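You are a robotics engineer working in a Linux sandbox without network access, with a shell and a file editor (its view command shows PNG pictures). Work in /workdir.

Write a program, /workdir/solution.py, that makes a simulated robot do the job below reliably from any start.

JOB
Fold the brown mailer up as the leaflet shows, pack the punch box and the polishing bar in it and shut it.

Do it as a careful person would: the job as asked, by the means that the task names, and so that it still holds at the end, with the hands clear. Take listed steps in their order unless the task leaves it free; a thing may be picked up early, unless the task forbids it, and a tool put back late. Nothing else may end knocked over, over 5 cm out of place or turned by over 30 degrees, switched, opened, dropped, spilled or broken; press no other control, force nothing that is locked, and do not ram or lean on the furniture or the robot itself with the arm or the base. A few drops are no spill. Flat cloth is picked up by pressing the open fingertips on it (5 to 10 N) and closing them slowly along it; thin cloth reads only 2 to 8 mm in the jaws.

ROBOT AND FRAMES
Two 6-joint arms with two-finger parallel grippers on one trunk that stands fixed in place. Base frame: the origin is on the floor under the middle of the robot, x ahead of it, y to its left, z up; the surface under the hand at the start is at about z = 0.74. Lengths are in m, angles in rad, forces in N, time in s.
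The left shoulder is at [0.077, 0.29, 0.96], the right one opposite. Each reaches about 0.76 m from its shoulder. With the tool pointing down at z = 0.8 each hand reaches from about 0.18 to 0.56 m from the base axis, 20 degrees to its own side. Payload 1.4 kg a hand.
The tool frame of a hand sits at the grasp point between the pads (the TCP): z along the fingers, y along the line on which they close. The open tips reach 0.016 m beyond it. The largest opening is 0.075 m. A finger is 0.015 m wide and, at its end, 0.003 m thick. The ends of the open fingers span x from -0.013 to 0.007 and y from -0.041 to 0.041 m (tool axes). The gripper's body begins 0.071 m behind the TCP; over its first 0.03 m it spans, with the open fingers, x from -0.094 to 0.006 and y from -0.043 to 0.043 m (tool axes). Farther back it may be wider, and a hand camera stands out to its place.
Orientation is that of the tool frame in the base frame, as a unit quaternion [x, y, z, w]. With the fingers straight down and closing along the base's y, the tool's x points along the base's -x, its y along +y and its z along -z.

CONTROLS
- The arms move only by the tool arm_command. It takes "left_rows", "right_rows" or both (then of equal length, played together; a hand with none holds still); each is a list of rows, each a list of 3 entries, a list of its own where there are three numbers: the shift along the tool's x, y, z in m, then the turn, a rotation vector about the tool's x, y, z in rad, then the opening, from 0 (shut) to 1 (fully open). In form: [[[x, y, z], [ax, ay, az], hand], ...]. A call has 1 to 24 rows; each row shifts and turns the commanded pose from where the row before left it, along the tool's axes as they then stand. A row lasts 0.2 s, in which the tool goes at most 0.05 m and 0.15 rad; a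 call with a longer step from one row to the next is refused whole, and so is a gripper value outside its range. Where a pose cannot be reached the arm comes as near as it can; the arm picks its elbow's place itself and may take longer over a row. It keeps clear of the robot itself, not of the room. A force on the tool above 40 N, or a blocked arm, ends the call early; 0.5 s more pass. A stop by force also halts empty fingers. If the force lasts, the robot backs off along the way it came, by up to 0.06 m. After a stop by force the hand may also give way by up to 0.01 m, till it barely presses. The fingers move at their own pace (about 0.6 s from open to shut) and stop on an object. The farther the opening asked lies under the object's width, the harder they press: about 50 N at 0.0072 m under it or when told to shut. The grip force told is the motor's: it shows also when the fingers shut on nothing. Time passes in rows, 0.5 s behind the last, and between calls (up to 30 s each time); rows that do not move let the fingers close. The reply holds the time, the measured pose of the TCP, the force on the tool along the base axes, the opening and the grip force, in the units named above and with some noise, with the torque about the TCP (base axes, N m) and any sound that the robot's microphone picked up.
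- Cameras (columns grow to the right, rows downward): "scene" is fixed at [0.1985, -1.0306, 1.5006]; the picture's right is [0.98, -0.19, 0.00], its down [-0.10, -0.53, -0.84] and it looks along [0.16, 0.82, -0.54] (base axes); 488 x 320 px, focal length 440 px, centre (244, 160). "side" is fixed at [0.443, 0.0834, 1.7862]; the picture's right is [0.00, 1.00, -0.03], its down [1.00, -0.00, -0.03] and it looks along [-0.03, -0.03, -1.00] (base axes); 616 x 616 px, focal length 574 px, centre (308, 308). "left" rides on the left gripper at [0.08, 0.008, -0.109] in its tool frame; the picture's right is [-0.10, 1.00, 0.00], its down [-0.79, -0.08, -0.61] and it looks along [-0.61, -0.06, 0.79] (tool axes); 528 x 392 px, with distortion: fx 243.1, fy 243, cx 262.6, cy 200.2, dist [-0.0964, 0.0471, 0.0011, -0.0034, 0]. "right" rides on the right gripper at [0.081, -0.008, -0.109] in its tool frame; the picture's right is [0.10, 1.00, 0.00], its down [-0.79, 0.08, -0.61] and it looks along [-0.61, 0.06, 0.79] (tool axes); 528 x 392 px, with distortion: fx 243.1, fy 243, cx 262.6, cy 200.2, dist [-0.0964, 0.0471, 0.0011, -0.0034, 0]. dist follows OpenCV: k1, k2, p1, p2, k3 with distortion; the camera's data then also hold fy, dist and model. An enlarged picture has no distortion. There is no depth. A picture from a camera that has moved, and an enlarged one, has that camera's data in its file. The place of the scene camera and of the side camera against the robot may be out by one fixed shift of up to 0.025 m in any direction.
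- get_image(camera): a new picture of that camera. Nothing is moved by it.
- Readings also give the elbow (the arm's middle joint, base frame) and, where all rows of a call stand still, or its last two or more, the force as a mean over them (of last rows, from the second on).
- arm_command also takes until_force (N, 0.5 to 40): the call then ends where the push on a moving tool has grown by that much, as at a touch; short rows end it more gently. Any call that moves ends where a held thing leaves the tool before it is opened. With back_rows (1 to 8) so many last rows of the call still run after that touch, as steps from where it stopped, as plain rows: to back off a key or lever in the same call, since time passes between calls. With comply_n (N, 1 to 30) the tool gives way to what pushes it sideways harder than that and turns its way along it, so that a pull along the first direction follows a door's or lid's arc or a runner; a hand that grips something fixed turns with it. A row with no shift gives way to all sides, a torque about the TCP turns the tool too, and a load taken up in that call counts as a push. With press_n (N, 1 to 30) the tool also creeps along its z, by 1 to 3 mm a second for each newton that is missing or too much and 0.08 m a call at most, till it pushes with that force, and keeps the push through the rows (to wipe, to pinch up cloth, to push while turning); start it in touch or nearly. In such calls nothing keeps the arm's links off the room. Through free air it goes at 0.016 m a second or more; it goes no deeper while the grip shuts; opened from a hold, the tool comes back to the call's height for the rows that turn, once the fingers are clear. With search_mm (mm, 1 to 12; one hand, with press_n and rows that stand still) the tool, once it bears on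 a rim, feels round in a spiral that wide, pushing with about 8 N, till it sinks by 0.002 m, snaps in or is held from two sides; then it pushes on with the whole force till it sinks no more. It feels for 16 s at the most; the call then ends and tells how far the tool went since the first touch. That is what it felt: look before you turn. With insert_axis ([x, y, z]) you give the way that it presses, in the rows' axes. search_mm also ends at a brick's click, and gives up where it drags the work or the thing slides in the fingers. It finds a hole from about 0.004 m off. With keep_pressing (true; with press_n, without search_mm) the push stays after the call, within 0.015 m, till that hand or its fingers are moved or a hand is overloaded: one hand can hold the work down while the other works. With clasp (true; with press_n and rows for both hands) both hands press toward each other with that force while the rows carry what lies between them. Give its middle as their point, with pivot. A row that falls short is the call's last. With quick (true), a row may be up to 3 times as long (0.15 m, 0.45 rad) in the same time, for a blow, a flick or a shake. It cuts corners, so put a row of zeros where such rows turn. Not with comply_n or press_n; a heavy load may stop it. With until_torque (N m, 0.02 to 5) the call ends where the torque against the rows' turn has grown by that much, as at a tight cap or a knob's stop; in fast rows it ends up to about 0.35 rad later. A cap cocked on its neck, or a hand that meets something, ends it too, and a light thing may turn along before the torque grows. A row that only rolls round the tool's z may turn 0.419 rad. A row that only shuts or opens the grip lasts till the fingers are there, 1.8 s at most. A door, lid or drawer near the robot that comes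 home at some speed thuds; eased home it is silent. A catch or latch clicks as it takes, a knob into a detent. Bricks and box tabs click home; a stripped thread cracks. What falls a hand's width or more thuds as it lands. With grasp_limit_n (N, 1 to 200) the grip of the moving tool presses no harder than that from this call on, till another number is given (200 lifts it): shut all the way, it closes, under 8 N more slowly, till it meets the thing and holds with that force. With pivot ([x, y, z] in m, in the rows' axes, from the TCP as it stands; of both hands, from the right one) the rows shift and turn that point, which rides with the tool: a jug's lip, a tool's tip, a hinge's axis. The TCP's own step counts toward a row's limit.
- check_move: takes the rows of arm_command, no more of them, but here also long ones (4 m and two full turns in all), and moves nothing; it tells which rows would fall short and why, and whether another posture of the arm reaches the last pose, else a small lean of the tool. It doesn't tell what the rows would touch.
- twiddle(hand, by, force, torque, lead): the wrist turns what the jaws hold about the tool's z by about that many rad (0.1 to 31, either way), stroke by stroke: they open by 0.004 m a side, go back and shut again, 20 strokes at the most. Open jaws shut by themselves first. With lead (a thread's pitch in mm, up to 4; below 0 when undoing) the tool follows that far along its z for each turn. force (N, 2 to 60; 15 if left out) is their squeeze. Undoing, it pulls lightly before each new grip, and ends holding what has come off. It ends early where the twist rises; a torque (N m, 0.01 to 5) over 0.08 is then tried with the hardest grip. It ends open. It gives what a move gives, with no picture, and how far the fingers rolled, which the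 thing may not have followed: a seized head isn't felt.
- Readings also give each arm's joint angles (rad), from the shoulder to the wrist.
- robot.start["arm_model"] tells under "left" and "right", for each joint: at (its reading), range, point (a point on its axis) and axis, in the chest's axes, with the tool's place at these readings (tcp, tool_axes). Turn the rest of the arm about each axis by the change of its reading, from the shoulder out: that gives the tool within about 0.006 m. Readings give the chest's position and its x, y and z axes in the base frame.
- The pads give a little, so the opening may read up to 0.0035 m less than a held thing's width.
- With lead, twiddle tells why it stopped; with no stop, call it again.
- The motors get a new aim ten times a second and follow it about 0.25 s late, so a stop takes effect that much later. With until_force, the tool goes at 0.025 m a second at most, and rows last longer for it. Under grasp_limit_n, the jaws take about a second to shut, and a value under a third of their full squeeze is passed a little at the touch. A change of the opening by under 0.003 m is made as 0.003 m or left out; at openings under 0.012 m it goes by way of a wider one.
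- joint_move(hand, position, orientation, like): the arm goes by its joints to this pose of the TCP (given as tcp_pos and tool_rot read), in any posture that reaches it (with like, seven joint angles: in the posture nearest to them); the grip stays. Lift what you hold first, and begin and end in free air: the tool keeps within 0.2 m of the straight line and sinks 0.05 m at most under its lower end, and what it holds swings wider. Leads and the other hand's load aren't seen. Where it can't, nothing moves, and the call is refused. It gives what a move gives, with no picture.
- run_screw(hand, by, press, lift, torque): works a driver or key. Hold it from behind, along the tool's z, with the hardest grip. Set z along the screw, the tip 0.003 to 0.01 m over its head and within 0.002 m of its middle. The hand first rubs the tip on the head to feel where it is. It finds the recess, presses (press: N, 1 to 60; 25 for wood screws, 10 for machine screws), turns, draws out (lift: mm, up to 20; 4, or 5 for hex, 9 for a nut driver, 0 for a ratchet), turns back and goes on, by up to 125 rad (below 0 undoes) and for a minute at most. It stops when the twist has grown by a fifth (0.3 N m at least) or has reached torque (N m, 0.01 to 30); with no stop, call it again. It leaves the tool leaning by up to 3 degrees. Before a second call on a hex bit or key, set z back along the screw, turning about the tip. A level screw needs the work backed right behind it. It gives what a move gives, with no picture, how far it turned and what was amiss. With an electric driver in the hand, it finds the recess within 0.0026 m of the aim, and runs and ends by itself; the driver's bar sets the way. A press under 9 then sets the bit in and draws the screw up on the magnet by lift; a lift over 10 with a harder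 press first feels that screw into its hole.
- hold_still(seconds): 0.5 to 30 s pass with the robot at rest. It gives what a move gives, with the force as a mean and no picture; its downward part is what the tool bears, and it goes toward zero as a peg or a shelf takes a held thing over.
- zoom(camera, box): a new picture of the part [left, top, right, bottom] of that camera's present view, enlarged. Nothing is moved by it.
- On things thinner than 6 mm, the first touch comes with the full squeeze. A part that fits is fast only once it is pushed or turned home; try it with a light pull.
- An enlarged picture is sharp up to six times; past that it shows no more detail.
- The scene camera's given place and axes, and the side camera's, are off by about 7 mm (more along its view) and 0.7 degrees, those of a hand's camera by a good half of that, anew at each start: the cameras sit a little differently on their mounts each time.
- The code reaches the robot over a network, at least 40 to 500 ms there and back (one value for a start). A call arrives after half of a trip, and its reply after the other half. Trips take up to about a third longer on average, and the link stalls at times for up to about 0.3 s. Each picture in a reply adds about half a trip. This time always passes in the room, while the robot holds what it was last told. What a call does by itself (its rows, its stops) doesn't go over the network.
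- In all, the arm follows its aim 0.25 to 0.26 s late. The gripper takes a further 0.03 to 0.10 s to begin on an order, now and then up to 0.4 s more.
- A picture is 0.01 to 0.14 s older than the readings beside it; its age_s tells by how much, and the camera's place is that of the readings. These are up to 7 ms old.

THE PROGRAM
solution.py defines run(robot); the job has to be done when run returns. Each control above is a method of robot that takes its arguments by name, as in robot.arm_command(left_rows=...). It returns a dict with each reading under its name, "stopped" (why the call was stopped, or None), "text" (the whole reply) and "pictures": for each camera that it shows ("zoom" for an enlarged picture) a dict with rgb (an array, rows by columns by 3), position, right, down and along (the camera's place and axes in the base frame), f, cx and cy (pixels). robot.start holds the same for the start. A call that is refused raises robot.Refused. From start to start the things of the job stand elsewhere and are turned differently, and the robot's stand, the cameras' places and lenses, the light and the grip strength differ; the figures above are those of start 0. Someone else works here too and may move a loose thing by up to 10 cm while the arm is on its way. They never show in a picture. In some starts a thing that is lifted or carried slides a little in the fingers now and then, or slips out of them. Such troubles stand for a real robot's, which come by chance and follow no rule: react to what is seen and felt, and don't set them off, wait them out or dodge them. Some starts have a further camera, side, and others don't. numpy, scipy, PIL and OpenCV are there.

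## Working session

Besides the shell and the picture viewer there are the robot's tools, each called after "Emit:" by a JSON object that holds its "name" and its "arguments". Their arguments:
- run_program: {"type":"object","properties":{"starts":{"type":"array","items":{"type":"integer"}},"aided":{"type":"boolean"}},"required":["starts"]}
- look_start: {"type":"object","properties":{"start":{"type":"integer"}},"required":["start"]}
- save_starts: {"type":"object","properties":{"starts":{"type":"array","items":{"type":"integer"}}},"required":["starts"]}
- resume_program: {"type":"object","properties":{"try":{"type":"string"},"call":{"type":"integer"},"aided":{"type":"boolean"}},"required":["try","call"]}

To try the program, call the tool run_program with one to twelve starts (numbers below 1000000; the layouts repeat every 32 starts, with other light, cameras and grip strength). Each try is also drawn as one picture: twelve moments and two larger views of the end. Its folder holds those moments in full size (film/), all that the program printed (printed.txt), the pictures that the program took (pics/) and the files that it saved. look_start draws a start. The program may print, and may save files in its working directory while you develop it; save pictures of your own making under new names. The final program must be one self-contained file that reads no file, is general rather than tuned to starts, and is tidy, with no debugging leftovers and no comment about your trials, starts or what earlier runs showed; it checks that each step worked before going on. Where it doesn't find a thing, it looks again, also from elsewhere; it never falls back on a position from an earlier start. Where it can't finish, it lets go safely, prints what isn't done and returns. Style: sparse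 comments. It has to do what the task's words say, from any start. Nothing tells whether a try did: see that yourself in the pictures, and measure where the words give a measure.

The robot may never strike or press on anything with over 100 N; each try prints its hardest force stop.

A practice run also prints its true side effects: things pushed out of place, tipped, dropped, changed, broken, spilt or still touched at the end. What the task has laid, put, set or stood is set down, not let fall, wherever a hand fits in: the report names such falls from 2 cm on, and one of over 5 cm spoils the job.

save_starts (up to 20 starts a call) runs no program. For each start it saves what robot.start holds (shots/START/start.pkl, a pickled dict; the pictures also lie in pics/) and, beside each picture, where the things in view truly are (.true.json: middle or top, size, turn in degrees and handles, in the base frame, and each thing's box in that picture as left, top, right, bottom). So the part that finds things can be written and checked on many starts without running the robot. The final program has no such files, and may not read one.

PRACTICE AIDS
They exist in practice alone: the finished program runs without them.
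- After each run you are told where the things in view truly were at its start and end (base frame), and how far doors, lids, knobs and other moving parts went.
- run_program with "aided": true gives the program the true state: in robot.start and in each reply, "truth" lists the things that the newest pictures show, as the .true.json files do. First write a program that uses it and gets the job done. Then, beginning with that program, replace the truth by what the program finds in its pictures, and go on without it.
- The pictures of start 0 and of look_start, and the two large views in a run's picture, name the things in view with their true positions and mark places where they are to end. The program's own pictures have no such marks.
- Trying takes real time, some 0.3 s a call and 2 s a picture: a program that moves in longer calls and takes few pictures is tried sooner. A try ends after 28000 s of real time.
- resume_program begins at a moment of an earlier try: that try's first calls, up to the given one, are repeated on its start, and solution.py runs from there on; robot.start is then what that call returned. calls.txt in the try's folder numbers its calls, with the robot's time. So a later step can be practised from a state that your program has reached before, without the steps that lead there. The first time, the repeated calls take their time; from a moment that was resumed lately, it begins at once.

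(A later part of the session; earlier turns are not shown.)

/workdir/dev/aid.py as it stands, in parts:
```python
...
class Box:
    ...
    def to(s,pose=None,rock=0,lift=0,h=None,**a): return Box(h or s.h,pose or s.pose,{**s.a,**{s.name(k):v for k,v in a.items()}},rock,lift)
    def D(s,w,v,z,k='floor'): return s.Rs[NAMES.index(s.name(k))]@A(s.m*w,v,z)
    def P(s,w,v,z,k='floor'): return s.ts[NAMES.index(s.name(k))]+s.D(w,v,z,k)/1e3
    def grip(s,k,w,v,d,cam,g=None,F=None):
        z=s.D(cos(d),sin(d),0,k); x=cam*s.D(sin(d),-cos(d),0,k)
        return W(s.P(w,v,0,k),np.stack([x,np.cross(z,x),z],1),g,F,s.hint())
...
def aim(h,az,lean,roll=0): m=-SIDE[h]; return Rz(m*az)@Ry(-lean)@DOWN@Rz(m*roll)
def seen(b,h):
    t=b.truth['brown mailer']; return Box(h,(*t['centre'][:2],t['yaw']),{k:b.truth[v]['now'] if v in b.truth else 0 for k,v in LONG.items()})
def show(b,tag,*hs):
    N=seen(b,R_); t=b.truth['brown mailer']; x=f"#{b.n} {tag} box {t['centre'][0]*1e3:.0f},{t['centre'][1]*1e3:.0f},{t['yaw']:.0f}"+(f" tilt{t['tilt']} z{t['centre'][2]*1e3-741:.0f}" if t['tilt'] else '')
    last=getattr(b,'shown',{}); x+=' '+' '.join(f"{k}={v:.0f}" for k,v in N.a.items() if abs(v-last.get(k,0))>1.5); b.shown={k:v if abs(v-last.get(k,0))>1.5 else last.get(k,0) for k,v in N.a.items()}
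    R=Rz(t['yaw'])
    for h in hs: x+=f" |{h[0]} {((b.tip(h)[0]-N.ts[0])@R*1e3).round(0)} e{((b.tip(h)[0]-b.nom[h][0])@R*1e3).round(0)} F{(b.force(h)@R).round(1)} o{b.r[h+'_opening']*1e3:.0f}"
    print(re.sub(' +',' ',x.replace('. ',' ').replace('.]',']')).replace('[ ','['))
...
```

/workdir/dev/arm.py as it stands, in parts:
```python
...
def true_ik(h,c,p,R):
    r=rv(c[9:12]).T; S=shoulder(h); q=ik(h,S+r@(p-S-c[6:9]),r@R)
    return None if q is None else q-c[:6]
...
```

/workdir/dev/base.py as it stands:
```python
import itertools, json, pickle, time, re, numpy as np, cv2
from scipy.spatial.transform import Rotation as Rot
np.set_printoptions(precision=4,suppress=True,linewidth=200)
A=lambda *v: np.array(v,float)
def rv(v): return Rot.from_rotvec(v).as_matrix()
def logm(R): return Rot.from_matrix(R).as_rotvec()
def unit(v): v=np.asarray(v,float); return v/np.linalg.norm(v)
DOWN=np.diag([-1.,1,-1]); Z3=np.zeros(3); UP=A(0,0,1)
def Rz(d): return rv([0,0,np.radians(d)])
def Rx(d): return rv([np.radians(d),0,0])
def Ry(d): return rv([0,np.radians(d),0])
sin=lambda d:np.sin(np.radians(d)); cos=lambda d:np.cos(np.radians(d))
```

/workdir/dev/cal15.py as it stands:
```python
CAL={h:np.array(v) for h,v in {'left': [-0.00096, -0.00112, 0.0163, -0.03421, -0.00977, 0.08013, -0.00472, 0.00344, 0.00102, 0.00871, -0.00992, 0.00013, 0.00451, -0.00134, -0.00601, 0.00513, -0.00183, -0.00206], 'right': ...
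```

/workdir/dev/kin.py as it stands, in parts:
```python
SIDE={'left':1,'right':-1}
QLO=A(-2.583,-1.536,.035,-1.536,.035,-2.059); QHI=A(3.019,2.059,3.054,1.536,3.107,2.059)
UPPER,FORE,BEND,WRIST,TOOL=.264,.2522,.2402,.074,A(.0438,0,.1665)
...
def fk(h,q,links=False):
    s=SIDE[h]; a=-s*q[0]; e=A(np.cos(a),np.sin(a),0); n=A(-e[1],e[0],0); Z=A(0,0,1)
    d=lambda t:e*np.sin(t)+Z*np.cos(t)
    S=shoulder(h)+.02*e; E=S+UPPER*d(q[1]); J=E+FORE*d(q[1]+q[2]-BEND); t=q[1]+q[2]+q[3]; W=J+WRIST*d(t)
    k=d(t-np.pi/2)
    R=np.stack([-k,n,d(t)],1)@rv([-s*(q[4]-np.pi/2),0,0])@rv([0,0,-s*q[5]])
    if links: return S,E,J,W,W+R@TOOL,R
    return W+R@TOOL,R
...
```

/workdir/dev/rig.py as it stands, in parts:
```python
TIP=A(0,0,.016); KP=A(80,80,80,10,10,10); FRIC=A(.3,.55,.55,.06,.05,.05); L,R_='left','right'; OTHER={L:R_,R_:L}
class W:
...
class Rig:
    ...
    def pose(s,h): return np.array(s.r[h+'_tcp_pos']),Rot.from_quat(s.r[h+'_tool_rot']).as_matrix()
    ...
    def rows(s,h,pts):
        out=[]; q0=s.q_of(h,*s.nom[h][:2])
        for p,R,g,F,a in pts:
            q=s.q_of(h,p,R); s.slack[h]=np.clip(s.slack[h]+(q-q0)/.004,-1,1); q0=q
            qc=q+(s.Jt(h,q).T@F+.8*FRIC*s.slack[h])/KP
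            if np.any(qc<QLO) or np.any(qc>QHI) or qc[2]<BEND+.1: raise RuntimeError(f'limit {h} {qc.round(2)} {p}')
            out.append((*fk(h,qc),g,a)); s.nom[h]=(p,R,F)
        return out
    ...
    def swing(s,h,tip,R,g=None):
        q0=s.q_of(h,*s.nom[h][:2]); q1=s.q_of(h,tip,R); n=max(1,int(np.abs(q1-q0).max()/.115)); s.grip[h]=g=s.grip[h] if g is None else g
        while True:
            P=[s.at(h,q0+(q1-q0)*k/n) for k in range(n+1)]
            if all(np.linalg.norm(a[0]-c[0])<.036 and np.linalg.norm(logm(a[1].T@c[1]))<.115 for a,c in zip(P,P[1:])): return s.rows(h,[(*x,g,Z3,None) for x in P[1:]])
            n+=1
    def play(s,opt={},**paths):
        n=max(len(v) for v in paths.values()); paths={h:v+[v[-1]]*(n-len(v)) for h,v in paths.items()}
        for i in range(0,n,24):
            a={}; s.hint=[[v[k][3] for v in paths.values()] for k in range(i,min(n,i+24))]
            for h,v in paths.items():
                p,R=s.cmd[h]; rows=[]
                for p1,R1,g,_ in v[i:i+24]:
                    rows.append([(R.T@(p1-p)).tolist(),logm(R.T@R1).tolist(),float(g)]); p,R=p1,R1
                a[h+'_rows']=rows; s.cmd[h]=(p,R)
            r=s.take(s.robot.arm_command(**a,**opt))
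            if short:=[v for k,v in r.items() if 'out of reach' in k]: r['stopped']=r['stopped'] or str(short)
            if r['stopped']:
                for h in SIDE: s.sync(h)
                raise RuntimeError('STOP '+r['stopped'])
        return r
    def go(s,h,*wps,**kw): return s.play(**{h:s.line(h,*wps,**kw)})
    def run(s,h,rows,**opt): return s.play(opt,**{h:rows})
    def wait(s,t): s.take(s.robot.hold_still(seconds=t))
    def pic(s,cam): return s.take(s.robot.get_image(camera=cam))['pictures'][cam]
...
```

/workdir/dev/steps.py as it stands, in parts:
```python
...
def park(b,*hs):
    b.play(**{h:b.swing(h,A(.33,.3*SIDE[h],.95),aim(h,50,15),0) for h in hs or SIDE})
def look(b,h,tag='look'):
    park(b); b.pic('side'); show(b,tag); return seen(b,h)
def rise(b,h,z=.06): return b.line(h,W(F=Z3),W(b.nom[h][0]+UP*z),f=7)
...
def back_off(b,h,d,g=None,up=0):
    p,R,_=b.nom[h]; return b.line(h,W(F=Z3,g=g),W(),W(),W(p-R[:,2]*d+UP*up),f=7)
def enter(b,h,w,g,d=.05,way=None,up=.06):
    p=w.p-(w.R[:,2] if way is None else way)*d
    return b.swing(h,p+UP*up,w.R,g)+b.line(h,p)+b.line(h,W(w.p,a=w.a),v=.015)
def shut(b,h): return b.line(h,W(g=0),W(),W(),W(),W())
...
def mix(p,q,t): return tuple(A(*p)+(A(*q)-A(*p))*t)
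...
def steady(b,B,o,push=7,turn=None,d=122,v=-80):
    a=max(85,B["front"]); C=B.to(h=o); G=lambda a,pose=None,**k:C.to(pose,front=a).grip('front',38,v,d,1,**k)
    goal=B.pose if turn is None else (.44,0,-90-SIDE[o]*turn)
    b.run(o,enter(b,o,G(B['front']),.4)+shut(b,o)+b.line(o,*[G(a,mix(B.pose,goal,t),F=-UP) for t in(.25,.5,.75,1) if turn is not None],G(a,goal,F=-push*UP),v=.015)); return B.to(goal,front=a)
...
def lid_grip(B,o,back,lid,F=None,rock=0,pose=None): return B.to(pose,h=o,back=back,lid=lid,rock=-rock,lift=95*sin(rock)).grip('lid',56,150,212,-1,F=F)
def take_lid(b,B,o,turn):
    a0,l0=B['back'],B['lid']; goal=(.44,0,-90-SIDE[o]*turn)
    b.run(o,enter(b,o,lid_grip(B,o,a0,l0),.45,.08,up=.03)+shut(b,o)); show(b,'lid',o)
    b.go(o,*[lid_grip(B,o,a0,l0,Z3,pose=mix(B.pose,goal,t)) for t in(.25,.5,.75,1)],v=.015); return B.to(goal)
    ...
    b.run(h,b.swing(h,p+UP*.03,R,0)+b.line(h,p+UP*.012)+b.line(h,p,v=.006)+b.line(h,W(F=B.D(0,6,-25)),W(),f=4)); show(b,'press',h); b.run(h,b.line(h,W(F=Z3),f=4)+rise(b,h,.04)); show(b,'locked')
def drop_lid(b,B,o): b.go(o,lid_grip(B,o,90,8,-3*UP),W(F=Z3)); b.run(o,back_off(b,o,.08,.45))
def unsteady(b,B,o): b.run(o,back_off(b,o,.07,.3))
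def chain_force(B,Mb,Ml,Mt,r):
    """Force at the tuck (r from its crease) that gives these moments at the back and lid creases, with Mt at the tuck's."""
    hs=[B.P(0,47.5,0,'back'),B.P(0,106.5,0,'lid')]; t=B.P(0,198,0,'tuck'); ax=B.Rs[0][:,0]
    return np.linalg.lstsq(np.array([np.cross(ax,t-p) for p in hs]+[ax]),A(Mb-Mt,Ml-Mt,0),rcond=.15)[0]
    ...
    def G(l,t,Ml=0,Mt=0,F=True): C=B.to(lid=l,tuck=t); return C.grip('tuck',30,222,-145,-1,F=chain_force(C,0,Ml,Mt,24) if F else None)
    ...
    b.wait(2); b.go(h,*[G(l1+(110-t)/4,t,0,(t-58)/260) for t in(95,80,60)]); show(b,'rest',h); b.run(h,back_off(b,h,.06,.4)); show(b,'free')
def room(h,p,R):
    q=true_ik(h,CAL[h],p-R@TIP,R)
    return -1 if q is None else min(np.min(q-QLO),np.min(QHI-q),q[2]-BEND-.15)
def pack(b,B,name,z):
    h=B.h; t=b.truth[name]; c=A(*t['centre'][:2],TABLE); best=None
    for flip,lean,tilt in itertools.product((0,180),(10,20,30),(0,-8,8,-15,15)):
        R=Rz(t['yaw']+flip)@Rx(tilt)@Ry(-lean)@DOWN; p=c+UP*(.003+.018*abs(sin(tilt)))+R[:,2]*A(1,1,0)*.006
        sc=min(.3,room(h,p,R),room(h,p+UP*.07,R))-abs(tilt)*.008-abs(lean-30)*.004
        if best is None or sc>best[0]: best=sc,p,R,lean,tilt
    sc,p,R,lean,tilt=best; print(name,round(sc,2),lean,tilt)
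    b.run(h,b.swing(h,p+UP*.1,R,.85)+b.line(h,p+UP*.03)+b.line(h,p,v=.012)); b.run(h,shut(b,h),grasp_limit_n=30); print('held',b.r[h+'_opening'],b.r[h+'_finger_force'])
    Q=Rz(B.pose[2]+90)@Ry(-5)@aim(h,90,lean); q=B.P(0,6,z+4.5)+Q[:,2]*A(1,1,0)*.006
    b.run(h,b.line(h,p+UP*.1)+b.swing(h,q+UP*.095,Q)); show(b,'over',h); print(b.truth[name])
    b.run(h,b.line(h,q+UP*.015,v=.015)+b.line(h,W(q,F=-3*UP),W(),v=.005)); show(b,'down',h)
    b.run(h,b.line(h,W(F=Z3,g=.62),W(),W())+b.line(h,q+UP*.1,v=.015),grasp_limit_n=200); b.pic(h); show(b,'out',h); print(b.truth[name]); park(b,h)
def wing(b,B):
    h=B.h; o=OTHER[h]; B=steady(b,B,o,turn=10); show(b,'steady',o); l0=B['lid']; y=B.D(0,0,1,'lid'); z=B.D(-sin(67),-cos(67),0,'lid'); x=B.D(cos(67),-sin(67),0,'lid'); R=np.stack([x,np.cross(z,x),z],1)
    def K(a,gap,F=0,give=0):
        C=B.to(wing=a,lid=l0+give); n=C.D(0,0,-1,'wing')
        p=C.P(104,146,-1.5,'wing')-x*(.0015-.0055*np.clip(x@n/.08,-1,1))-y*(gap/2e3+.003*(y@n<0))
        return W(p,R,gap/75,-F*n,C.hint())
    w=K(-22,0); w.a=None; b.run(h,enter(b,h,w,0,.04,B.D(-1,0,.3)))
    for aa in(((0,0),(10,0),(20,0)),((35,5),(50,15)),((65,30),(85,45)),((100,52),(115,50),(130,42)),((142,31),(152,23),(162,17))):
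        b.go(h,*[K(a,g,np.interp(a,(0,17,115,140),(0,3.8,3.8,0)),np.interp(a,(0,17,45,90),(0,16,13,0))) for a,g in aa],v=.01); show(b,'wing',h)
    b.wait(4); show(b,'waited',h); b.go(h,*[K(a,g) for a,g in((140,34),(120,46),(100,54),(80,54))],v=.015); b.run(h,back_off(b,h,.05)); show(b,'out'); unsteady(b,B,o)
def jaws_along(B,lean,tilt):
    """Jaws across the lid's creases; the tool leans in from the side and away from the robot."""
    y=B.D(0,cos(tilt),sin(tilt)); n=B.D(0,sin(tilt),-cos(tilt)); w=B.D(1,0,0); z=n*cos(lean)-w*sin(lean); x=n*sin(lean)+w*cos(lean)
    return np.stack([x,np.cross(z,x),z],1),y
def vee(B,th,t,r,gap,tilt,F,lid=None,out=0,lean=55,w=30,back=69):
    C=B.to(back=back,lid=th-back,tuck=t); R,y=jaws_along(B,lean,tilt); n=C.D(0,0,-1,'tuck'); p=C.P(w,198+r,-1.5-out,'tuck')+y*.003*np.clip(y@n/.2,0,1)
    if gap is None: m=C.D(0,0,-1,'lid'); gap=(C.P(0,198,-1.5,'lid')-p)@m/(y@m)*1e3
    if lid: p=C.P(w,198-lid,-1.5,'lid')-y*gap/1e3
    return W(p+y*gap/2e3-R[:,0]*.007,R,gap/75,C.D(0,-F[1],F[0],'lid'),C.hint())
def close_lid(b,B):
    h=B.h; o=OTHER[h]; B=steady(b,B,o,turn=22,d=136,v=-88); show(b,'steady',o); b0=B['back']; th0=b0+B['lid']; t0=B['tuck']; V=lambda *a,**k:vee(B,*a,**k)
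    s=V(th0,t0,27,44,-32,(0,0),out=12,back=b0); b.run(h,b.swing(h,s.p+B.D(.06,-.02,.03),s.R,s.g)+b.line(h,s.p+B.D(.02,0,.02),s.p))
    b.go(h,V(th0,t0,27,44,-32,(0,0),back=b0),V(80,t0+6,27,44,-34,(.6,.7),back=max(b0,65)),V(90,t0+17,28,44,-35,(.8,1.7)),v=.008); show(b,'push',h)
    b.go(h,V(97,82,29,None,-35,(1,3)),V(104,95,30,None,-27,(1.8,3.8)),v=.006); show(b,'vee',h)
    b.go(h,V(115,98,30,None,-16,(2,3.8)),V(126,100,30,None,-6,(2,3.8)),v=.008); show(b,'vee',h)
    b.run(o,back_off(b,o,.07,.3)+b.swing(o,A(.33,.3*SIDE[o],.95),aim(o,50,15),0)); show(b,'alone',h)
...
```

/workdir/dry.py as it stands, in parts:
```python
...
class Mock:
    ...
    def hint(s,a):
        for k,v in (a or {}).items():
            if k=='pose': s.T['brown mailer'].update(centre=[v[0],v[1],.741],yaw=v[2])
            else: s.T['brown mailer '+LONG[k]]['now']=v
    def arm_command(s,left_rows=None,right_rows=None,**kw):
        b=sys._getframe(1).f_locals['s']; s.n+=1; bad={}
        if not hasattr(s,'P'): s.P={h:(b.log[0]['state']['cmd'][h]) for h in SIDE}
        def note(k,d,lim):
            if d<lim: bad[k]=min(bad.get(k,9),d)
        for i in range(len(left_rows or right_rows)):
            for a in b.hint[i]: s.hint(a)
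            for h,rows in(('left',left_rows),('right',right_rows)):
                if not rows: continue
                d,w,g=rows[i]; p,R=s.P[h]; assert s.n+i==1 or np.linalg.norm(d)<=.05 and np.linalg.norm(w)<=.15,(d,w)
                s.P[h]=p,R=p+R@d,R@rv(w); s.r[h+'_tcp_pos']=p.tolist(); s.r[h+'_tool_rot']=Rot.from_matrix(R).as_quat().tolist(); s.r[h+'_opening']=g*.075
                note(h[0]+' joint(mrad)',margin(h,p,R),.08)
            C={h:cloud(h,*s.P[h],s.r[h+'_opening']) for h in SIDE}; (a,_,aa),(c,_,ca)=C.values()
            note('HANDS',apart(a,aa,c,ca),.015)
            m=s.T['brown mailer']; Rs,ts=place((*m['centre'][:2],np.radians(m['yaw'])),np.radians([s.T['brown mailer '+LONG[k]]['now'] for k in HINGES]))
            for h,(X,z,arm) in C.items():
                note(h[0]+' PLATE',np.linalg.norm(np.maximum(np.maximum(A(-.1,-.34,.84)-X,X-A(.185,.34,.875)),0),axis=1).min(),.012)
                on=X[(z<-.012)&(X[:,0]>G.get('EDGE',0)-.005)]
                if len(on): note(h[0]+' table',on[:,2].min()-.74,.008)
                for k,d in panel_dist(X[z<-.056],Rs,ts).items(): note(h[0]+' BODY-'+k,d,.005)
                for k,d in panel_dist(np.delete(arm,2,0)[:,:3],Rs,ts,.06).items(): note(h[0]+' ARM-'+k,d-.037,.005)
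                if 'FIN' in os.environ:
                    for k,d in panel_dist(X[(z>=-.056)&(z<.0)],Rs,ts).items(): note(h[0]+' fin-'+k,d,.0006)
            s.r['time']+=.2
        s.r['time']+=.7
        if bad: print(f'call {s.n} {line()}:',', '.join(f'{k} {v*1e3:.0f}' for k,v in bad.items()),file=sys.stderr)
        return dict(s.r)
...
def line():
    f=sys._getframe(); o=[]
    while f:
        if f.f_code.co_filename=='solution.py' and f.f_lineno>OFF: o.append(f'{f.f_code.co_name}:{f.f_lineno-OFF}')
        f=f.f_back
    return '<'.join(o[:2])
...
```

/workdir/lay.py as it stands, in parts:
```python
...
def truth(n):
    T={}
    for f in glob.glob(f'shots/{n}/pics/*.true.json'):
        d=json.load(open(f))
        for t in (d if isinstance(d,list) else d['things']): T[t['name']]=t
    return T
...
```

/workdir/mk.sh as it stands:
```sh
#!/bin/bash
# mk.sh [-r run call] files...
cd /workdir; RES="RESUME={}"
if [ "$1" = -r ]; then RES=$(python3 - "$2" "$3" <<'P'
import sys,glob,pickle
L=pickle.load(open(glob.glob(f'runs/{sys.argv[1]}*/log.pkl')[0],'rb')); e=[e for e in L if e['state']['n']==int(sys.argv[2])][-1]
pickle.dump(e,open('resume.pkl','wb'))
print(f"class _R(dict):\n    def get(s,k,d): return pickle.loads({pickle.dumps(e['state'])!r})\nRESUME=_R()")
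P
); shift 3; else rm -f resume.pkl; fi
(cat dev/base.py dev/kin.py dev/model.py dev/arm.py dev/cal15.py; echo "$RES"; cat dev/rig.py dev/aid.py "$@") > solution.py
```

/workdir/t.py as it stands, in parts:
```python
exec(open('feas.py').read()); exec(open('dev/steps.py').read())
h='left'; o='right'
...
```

```bash
cd /workdir
python3 - <<'E'
s=open('dev/rig.py').read()
s=s.replace("out.append((*fk(h,qc),g,a)); s.nom","out.append((*fk(h,qc),g,a,F)); s.nom").replace("for p1,R1,g,_ in v[i:i+24]","for p1,R1,g,*_ in v[i:i+24]")
s=s.replace("    def run(s,h,rows","""    def braced(s,h,*wps,**kw):
        o=OTHER[h]; F0=s.nom[h][2]; rows=s.line(h,*wps,**kw); p,R,F=s.nom[o]
        return s.play(**{h:rows,o:s.rows(o,[(p,R,s.grip[o],F-(r[4]-F0)*A(.8,.8,0),None) for r in rows])})
    def run(s,h,rows""")
open('dev/rig.py','w').write(s)
s=open('dev/steps.py').read()
i=s.index('def chain_force('); 
s=s[:i]+'''def room(h,p,R):
    q=true_ik(h,CAL[h],p-R@TIP,R)
    return -1 if q is None else min(np.min(q-QLO),np.min(QHI-q),q[2]-BEND-.15)
def present(b,B):
    o=OTHER[B.h]; goal=(.42,.04*SIDE[o],-90-SIDE[o]*19); l0=B['lid'] or 8
    b.go(o,lid_grip(B,o,89,l0,-UP),*[lid_grip(B,o,89,l0,-UP,pose=mix(B.pose,goal,t)) for t in np.linspace(0,1,7)[1:]],v=.015); B=B.to(goal,back=89,lid=0); v=B.D(0,1,0)
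    b.go(o,W(F=-11*UP-v),lid_grip(B,o,92,-3,-11*UP-2.5*v),v=.008); show(b,'present',o); return B
def pack(b,B,name,z):
    h=B.h; t=b.truth[name]; c=A(*t['centre'][:2],TABLE); best=None; m=-B.m
    for flip,lean,tilt in itertools.product((0,180),(20,28,35),(0,-6,6,-12,12)):
        R=Rz(t['yaw']+flip)@Rx(tilt)@Ry(-lean)@DOWN; p=c+UP*(.007+.018*abs(sin(tilt))*.5)+R[:,2]*A(1,1,0)*.006
        sc=min(.3,room(h,p,R),room(h,p+UP*.07,R))-abs(tilt+6*m)*.006-abs(lean-35)*.006
        if best is None or sc>best[0]: best=sc,p,R,lean,tilt
    sc,p,R,lean,tilt=best; print(name,round(sc,2),lean,tilt)
    b.run(h,b.swing(h,p+UP*.1,R,.85)+b.line(h,p+UP*.03)+b.line(h,p,v=.012)); b.run(h,shut(b,h),grasp_limit_n=30); print('held',b.r[h+'_opening'],b.r[h+'_finger_force'])
    def Q(v,up,tilt): R=Rz(B.pose[2]+90+3*m)@Ry(-tilt)@aim(h,90,35); return W(B.P(0,v,z+8.5+up)+B.D(-.0035,0,0),R)
    w=Q(-60,110-z,14); b.run(h,b.line(h,p+UP*.11)+b.swing(h,w.p,w.R)+b.line(h,Q(-10,85-z,14),Q(3,55-z,12),v=.015)); show(b,'over',h); print(b.truth[name])
    b.run(h,b.line(h,Q(5,14,8),v=.01)+b.line(h,Q(5,0,6.5),W(F=-3*UP),W(),v=.005)); show(b,'down',h)
    b.run(h,b.line(h,W(F=Z3,g=.58),W(),W())+b.line(h,Q(5,14,8),Q(3,55-z,12),Q(-10,85-z,14),Q(-60,110-z,14),v=.015),grasp_limit_n=200); b.pic(h); show(b,'out',h); print(b.truth[name])
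def jaws_along(B,lean,tilt):
    """Jaws across the lid's creases; the tool leans in from the side and away from the robot."""
    y=B.D(0,cos(tilt),sin(tilt)); n=B.D(0,sin(tilt),-cos(tilt)); w=B.D(1,0,0); z=n*cos(lean)-w*sin(lean); x=n*sin(lean)+w*cos(lean)
    return np.stack([x,np.cross(z,x),z],1),y
def tuck(b,B):
    h=B.h; R,y=jaws_along(B,50,0); x=R[:,0]
    def K(a,gap,F=0):
        C=B.to(tuck=a); n=C.D(0,0,-1,'tuck')
        return W(C.P(25,233,-1.5,'tuck')-x*(.0015-.0055*np.clip(x@n/.08,-1,1))+y*(gap/2e3+.003*(y@n>0)),R,gap/75,-F*n,C.hint())
    w=K(-28,0); w.a=None; b.run(h,b.swing(h,w.p+B.D(.06,-.07,.06),R,0)+b.line(h,w.p+B.D(.05,0,.045),w.p))
    for aa in(((-5,0),(5,0),(20,0)),((35,5),(50,15)),((65,30),(85,45)),((100,50),(115,48),(130,40)),((142,30),(152,23),(160,17))):
        b.braced(h,*[K(a,g,np.interp(a,(0,17,115,140),(0,5.5,5.5,0))) for a,g in aa],v=.01); show(b,'tuck',h,OTHER[h])
    b.wait(4); show(b,'waited',h); b.go(h,*[K(a,g) for a,g in((140,34),(120,46),(100,52),(80,52))],v=.015); b.run(h,back_off(b,h,.06)); show(b,'out')
def wing(b,B,held):
    h=B.h; o=OTHER[h]; l0=B['lid']; y=B.D(0,0,1,'lid'); z=B.D(-sin(72),-cos(72),0,'lid'); x=B.D(cos(72),-sin(72),0,'lid'); R=np.stack([x,np.cross(z,x),z],1)
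    def K(a,gap,F=0,give=0):
        C=B.to(wing=a,lid=l0+give*(not held)); n=C.D(0,0,-1,'wing')
        p=C.P(104,144,-1.5,'wing')-x*(.0015-.0055*np.clip(x@n/.08,-1,1))-y*(gap/2e3+.003*(y@n<0))
        return W(p,R,gap/75,-F*n,C.hint())
    w=K(-22,0); w.a=None; b.run(h,enter(b,h,w,0,.04,B.D(-1,0,.3)))
    for aa in(((0,0),(10,0),(20,0)),((35,5),(50,15)),((65,30),(85,45)),((100,52),(115,50),(130,42)),((142,31),(152,23),(162,17))):
        b.braced(h,*[K(a,g,np.interp(a,(0,17,115,140),(0,3.8,3.8,0)),np.interp(a,(0,17,45,90),(0,16,13,0))) for a,g in aa],v=.01); show(b,'wing',h)
    b.wait(4); show(b,'waited',h); b.go(h,*[K(a,g) for a,g in((140,34),(120,46),(100,54),(80,54))],v=.015); b.run(h,back_off(b,h,.05)); show(b,'out')
def vee(B,l,t,tilt,F,gap=None,r=32,lid=None,out=0,lean=50):
    C=B.to(lid=l,tuck=t); R,y=jaws_along(B,lean,tilt); p=C.P(25,198+r,-1.5-out,'tuck')
    if gap is None: m=C.D(0,0,-1,'lid'); gap=(C.P(0,198,-1.5,'lid')-p)@m/(y@m)*1e3
    if lid: p=C.P(25,198-lid,-1.5,'lid')-y*gap/1e3
    return W(p+y*gap/2e3-R[:,0]*.007,R,gap/75,B.D(0,-F[1],-F[0]),C.hint())
def close_lid(b,B):
    h=B.h; o=OTHER[h]; l0=B['lid']; t0=B['tuck']; V=lambda *a,**k:vee(B,*a,**k)
    s=V(l0,t0,l0-32,(0,0),60,out=14); b.run(h,b.swing(h,s.p+B.D(.06,-.01,.04),s.R,s.g)+b.line(h,s.p+B.D(.02,0,.02),s.p))
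    b.go(h,V(l0,t0,l0-32,(0,0),60),V(l0+4,108,l0-28,(1.5,0),52),V(l0+6,120,l0-24,(2.5,0)),W(),v=.006); show(b,'vee',h)
    b.go(h,V(l0+14,124,l0-14,(3.5,.7)),V(40,124,12,(3.8,.8)),v=.008); show(b,'vee',h)
    b.run(o,back_off(b,o,.07,.3)+b.swing(o,A(.33,.3*SIDE[o],.95),aim(o,50,15),0)); show(b,'alone',h)
    b.go(h,V(48,124,20,(4,.4)),V(56,124,26,(4,.3)),v=.006); show(b,'vee',h)
    b.go(h,V(62,124,28,(4,.3)),V(67,122,28,(4,.3)),v=.006); show(b,'in',h)
    V=lambda l,tilt,F,gap,r:vee(B,l,100,tilt,F,gap,lid=r,lean=47)
    b.go(h,V(68,22,(4.5,.5),46,31),V(70,12,(4.5,.5),60,30),V(72,4,(4.5,.5),75,28),W(),v=.006); show(b,'let go',h)
    b.go(h,V(82,8,(5,.3),75,28),V(92,14,(6,0),75,30),v=.006); b.wait(2); show(b,'down',h); b.run(h,rise(b,h)); show(b,'free')
'''
open('dev/steps.py','w').write(s)
E
cat > dev/m.py <<'E'
DRY=False
def main(b):
    B=seen(b,L).to(back=89,lid=0); B=present(b,B); pack(b,B,'punch box',0); drop_lid(b,B,R_)
    B=look(b,R_); B=take_lid(b,B,L,0); B=present(b,B); pack(b,B,'polishing bar',17); tuck(b,B); B=B.to(tuck=92); wing(b,B,1); drop_lid(b,B.to(wing=92),L)
    B=look(b,L); B=steady(b,B,R_,turn=15,d=136,v=-88); wing(b,B,0); B=B.to(wing=92,lid=16 if DRY else seen(b,L)['lid'],tuck=seen(b,L)['tuck']); close_lid(b,B); look(b,L); b.pic('scene')
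E
./mk.sh -r 052 153 dev/steps.py dev/m.py; FIN=1 python3 dry.py 15 2>&1 | head -58
```

```text
call 1 present:131<main:186: r fin-lid 0, r fin-wingR 0, l BODY-tuck 1, l fin-wingL 0
call 2 present:132<main:186: l BODY-tuck 3, l fin-wingL 0, r fin-lid 0, r fin-wingR 0
call 3 pack:140<main:186: l fin-wingL 0, r fin-lid 0, r fin-wingR 0
call 4 pack:140<main:186: r fin-lid 0, r fin-wingR 0
call 5 pack:142<main:186: r fin-lid 0, r fin-wingR 0
call 6 pack:142<main:186: r fin-lid 0, r fin-wingR 0
call 7 pack:143<main:186: r fin-lid 0, r fin-wingR 0, l BODY-front 3, l ARM-tuck 2
call 8 pack:144<main:186: l BODY-front 3, l ARM-tuck 2, r fin-lid 0, r fin-wingR 0
call 9 drop_lid:124<main:186: r fin-lid 0, r fin-wingR 0
FAIL limit right [ 0.05  0.92  1.03  1.5   0.59 -2.08] [ 0.4939 -0.1455  0.8856] ['main:186', 'drop_lid:124', 'back_off:28']
```

```bash
cd /workdir; python3 - <<'E'
s=open('dev/steps.py').read()
i=s.index('def drop_lid('); j=s.index('def unsteady(')
s=s[:i]+'''def drop_lid(b,B,o):
    goal=(.44,0,-90); b.go(o,lid_grip(B,o,90,8,-3*UP),*[lid_grip(B,o,90,10,Z3,pose=mix(B.pose,goal,t)) for t in np.linspace(0,1,7)[1:]],v=.015); b.run(o,back_off(b,o,.08,.45))
'''+s[j:]
s=s.replace("    o=OTHER[B.h]; goal=(.42","    park(b,B.h); o=OTHER[B.h]; goal=(.42")
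open('dev/steps.py','w').write(s)
s=open('dry.py').read()
s=s.replace("note(h[0]+' fin-'+k,d,.0006)","note(h[0]+' fin-'+k,d,.0006) if s.r[h+'_opening']>.004 or k[:3] not in('lid','win') else 0")
open('dry.py','w').write(s)
E
sed -i 's/0); drop_lid(b,B,R_)/0); park(b,L); drop_lid(b,B,R_)/; s/wing(b,B,1); drop/wing(b,B,1); park(b,R_); drop/' dev/m.py
./mk.sh -r 052 153 dev/steps.py dev/m.py; FIN=1 python3 dry.py 15 2>&1 | head -58
```

```text
call 8 pack:144<main:187: l BODY-front 3, l ARM-tuck 2
call 9 pack:145<main:187: l BODY-front 3, l ARM-tuck 2
call 21 pack:143<main:188: r BODY-tuck 0, r fin-tuck 0
call 26 tuck:157<main:188: r fin-tuck 0
call 30 tuck:157<main:188: l fin-tuck 0
call 45 steady:76<main:189: r BODY-tuck 0, r BODY-wingR 3, r fin-front 0
call 46 steady:76<main:189: r BODY-tuck 0, r BODY-wingR 3, r fin-front 0
call 47 wing:165<main:189: r BODY-tuck 0, r BODY-wingR 3, r fin-front 0
call 48 wing:167<main:189: r BODY-tuck 0, r BODY-wingR 3, r fin-front 0, r fin-tuck 1
call 49 wing:167<main:189: r BODY-tuck 0, r BODY-wingR 4, r fin-front 0
call 50 wing:167<main:189: r BODY-tuck 0, r BODY-wingR 3, r fin-front 0
call 51 wing:167<main:189: r BODY-tuck 0, r BODY-wingR 3, r fin-front 0
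call 52 wing:167<main:189: r BODY-tuck 0, r BODY-wingR 3, r fin-front 0
call 53 wing:168<main:189: r BODY-tuck 0, r BODY-wingR 3, r fin-front 0
call 54 wing:168<main:189: r BODY-tuck 0, r BODY-wingR 3, r fin-front 0
call 55 close_lid:176<main:189: r BODY-tuck 0, r BODY-wingR 3, r fin-front 0
call 56 close_lid:177<main:189: r BODY-tuck 0, r BODY-wingR 3, r fin-front 0
call 57 close_lid:178<main:189: l fin-lid 0, r BODY-tuck 2, r BODY-wingR 0, r fin-front 0, r BODY-lid 0
call 58 close_lid:179<main:189: r BODY-lid 0, r BODY-tuck 3, r BODY-wingR 0, r fin-tuck 0, r fin-wingR 0
call 59 close_lid:180<main:189: l fin-lid 1
dry ok 64 calls 531 s
```

```bash
cd /workdir
python3 - <<'E'
s=open('dev/steps.py').read()
i=s.index('def wing('); j=s.index('def vee(')
s=s[:i]+'''def wing(b,B,keep):
    h=B.h; y=B.D(0,0,1,'lid'); z=B.D(-sin(72),-cos(72),0,'lid'); x=B.D(cos(72),-sin(72),0,'lid'); R=np.stack([x,np.cross(z,x),z],1)
    def K(a,gap,F=0):
        C=B.to(wing=a); n=C.D(0,0,-1,'wing')
        p=C.P(np.interp(a,(90,160),(103,99)),140,-1.5,'wing')-x*(.0015-.0055*np.clip(x@n/.08,-1,1))-y*(gap/2e3+.003*(y@n<0))
        return W(p,R,gap/75,-F*n,C.hint())
    w=K(-22,0); w.a=None; b.run(h,enter(b,h,w,0,.04,B.D(-1,0,.3)))
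    for aa in(((0,0),(10,0),(20,0)),((35,5),(50,15)),((65,30),(85,45)),((100,50),(115,46),(130,38)),((142,28),(152,21),(162,15))):
        b.braced(h,*[K(a,g,np.interp(a,(0,17,115,140),(0,3.8,3.8,0))) for a,g in aa],v=.01); show(b,'wing',h,OTHER[h])
    if keep:
        w=K(172,7); w.p=w.p+B.D(.004,0,0); b.go(h,w,W(g=0),W(),W(),W(),W(F=-8*UP-2*B.D(0,1,0))); show(b,'kept',h); return
    b.wait(4); show(b,'waited',h); b.go(h,*[K(a,g) for a,g in((140,32),(120,44),(100,54),(80,56))],v=.015); b.run(h,back_off(b,h,.06)); show(b,'out')
def unfold(b,B):
    h=B.h; y=B.D(0,0,1,'lid'); p=b.nom[h][0]
    b.run(h,b.line(h,W(F=Z3))+b.line(h,W(p+y*.012,g=.45),W(p+y*.024,g=.8),W(),W(),v=.006)+back_off(b,h,.07)); show(b,'let',h)
    a=104 if DRY else seen(b,h)['wing']; G=lambda a,**k:B.to(wing=a).grip('wing',104,152,196,-1,**k)
    b.run(h,enter(b,h,G(a),.35,.035,up=0)); w=G(a); w.p=w.p+B.D(.033,0,0); w.a=B.to(wing=80).hint(); b.go(h,w,W(),v=.006); show(b,'hooked',h)
    w=G(92); b.go(h,w); b.run(h,back_off(b,h,.04)); park(b,h); show(b,'free')
'''+s[j:]
s=s.replace("""    b.go(h,V(l0,t0,l0-32,(0,0),60),V(l0+4,108,l0-28,(1.5,0),52),V(l0+6,120,l0-24,(2.5,0)),W(),v=.006); show(b,'vee',h)
    b.go(h,V(l0+14,124,l0-14,(3.5,.7)),V(40,124,12,(3.8,.8)),v=.008); show(b,'vee',h)
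    b.run(o,back_off(b,o,.07,.3)+b.swing(o,A(.33,.3*SIDE[o],.95),aim(o,50,15),0)); show(b,'alone',h)
""","""    b.go(h,V(l0,t0,l0-32,(0,0),60),V(l0,103,l0-30,(1,0),52),V(l0,112,l0-28,(1.5,0)),W(),v=.006); show(b,'vee',h)
    unfold(b,B.to(h=o,tuck=112))
    b.go(h,V(10,120,-20,(2.5,.3)),V(22,124,-6,(3.5,.7)),v=.008); show(b,'vee',h)
    b.go(h,V(40,124,12,(3.8,.8)),v=.008); show(b,'vee',h)
""")
s=s.replace("b.line(h,p+UP*.11)+b.swing(h,w.p,w.R)","b.line(h,p+UP*.11)+b.swing(h,w.p+B.D(.13,-.02,.02),w.R)+b.line(h,w.p)")
open('dev/steps.py','w').write(s)
E
cat > dev/m.py <<'E'
DRY=False
def main(b):
    B=seen(b,L).to(back=89,lid=0); B=present(b,B); pack(b,B,'punch box',0); park(b,L); drop_lid(b,B,R_)
    B=look(b,R_); B=take_lid(b,B,L,0); B=present(b,B); pack(b,B,'polishing bar',17); park(b,R_); B=present(b,B,(.44,0,-90)); tuck(b,B); B=B.to(tuck=92); wing(b,B,1)
    b.run(L,back_off(b,L,.08,.45)); B=B.to(wing=172).to(h=L); wing(b,B,0); B=B.to(wing=92,tuck=92 if DRY else seen(b,L)['tuck']); close_lid(b,B); look(b,L); b.pic('scene')
E
sed -i 's/^def present(b,B):/def present(b,B,goal=None):/; s/o=OTHER\[B.h\]; goal=(.42/o=OTHER[B.h]; goal=goal or(.42/' dev/steps.py
./mk.sh -r 052 153 dev/steps.py dev/m.py; FIN=1 python3 dry.py 15 2>&1 | head -58
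```

```text
call 8 pack:144<main:196: l BODY-front 3, l ARM-tuck 2
call 9 pack:145<main:196: l BODY-front 3, l ARM-tuck 2
call 30 tuck:157<main:197: r fin-tuck 0
call 34 tuck:157<main:197: l fin-tuck 0
call 43 wing:169<main:197: r fin-lid 0, r fin-wingR 0
FAIL no ik left [0.4761 0.0805 0.9356] ['main:198', 'close_lid:184']
```

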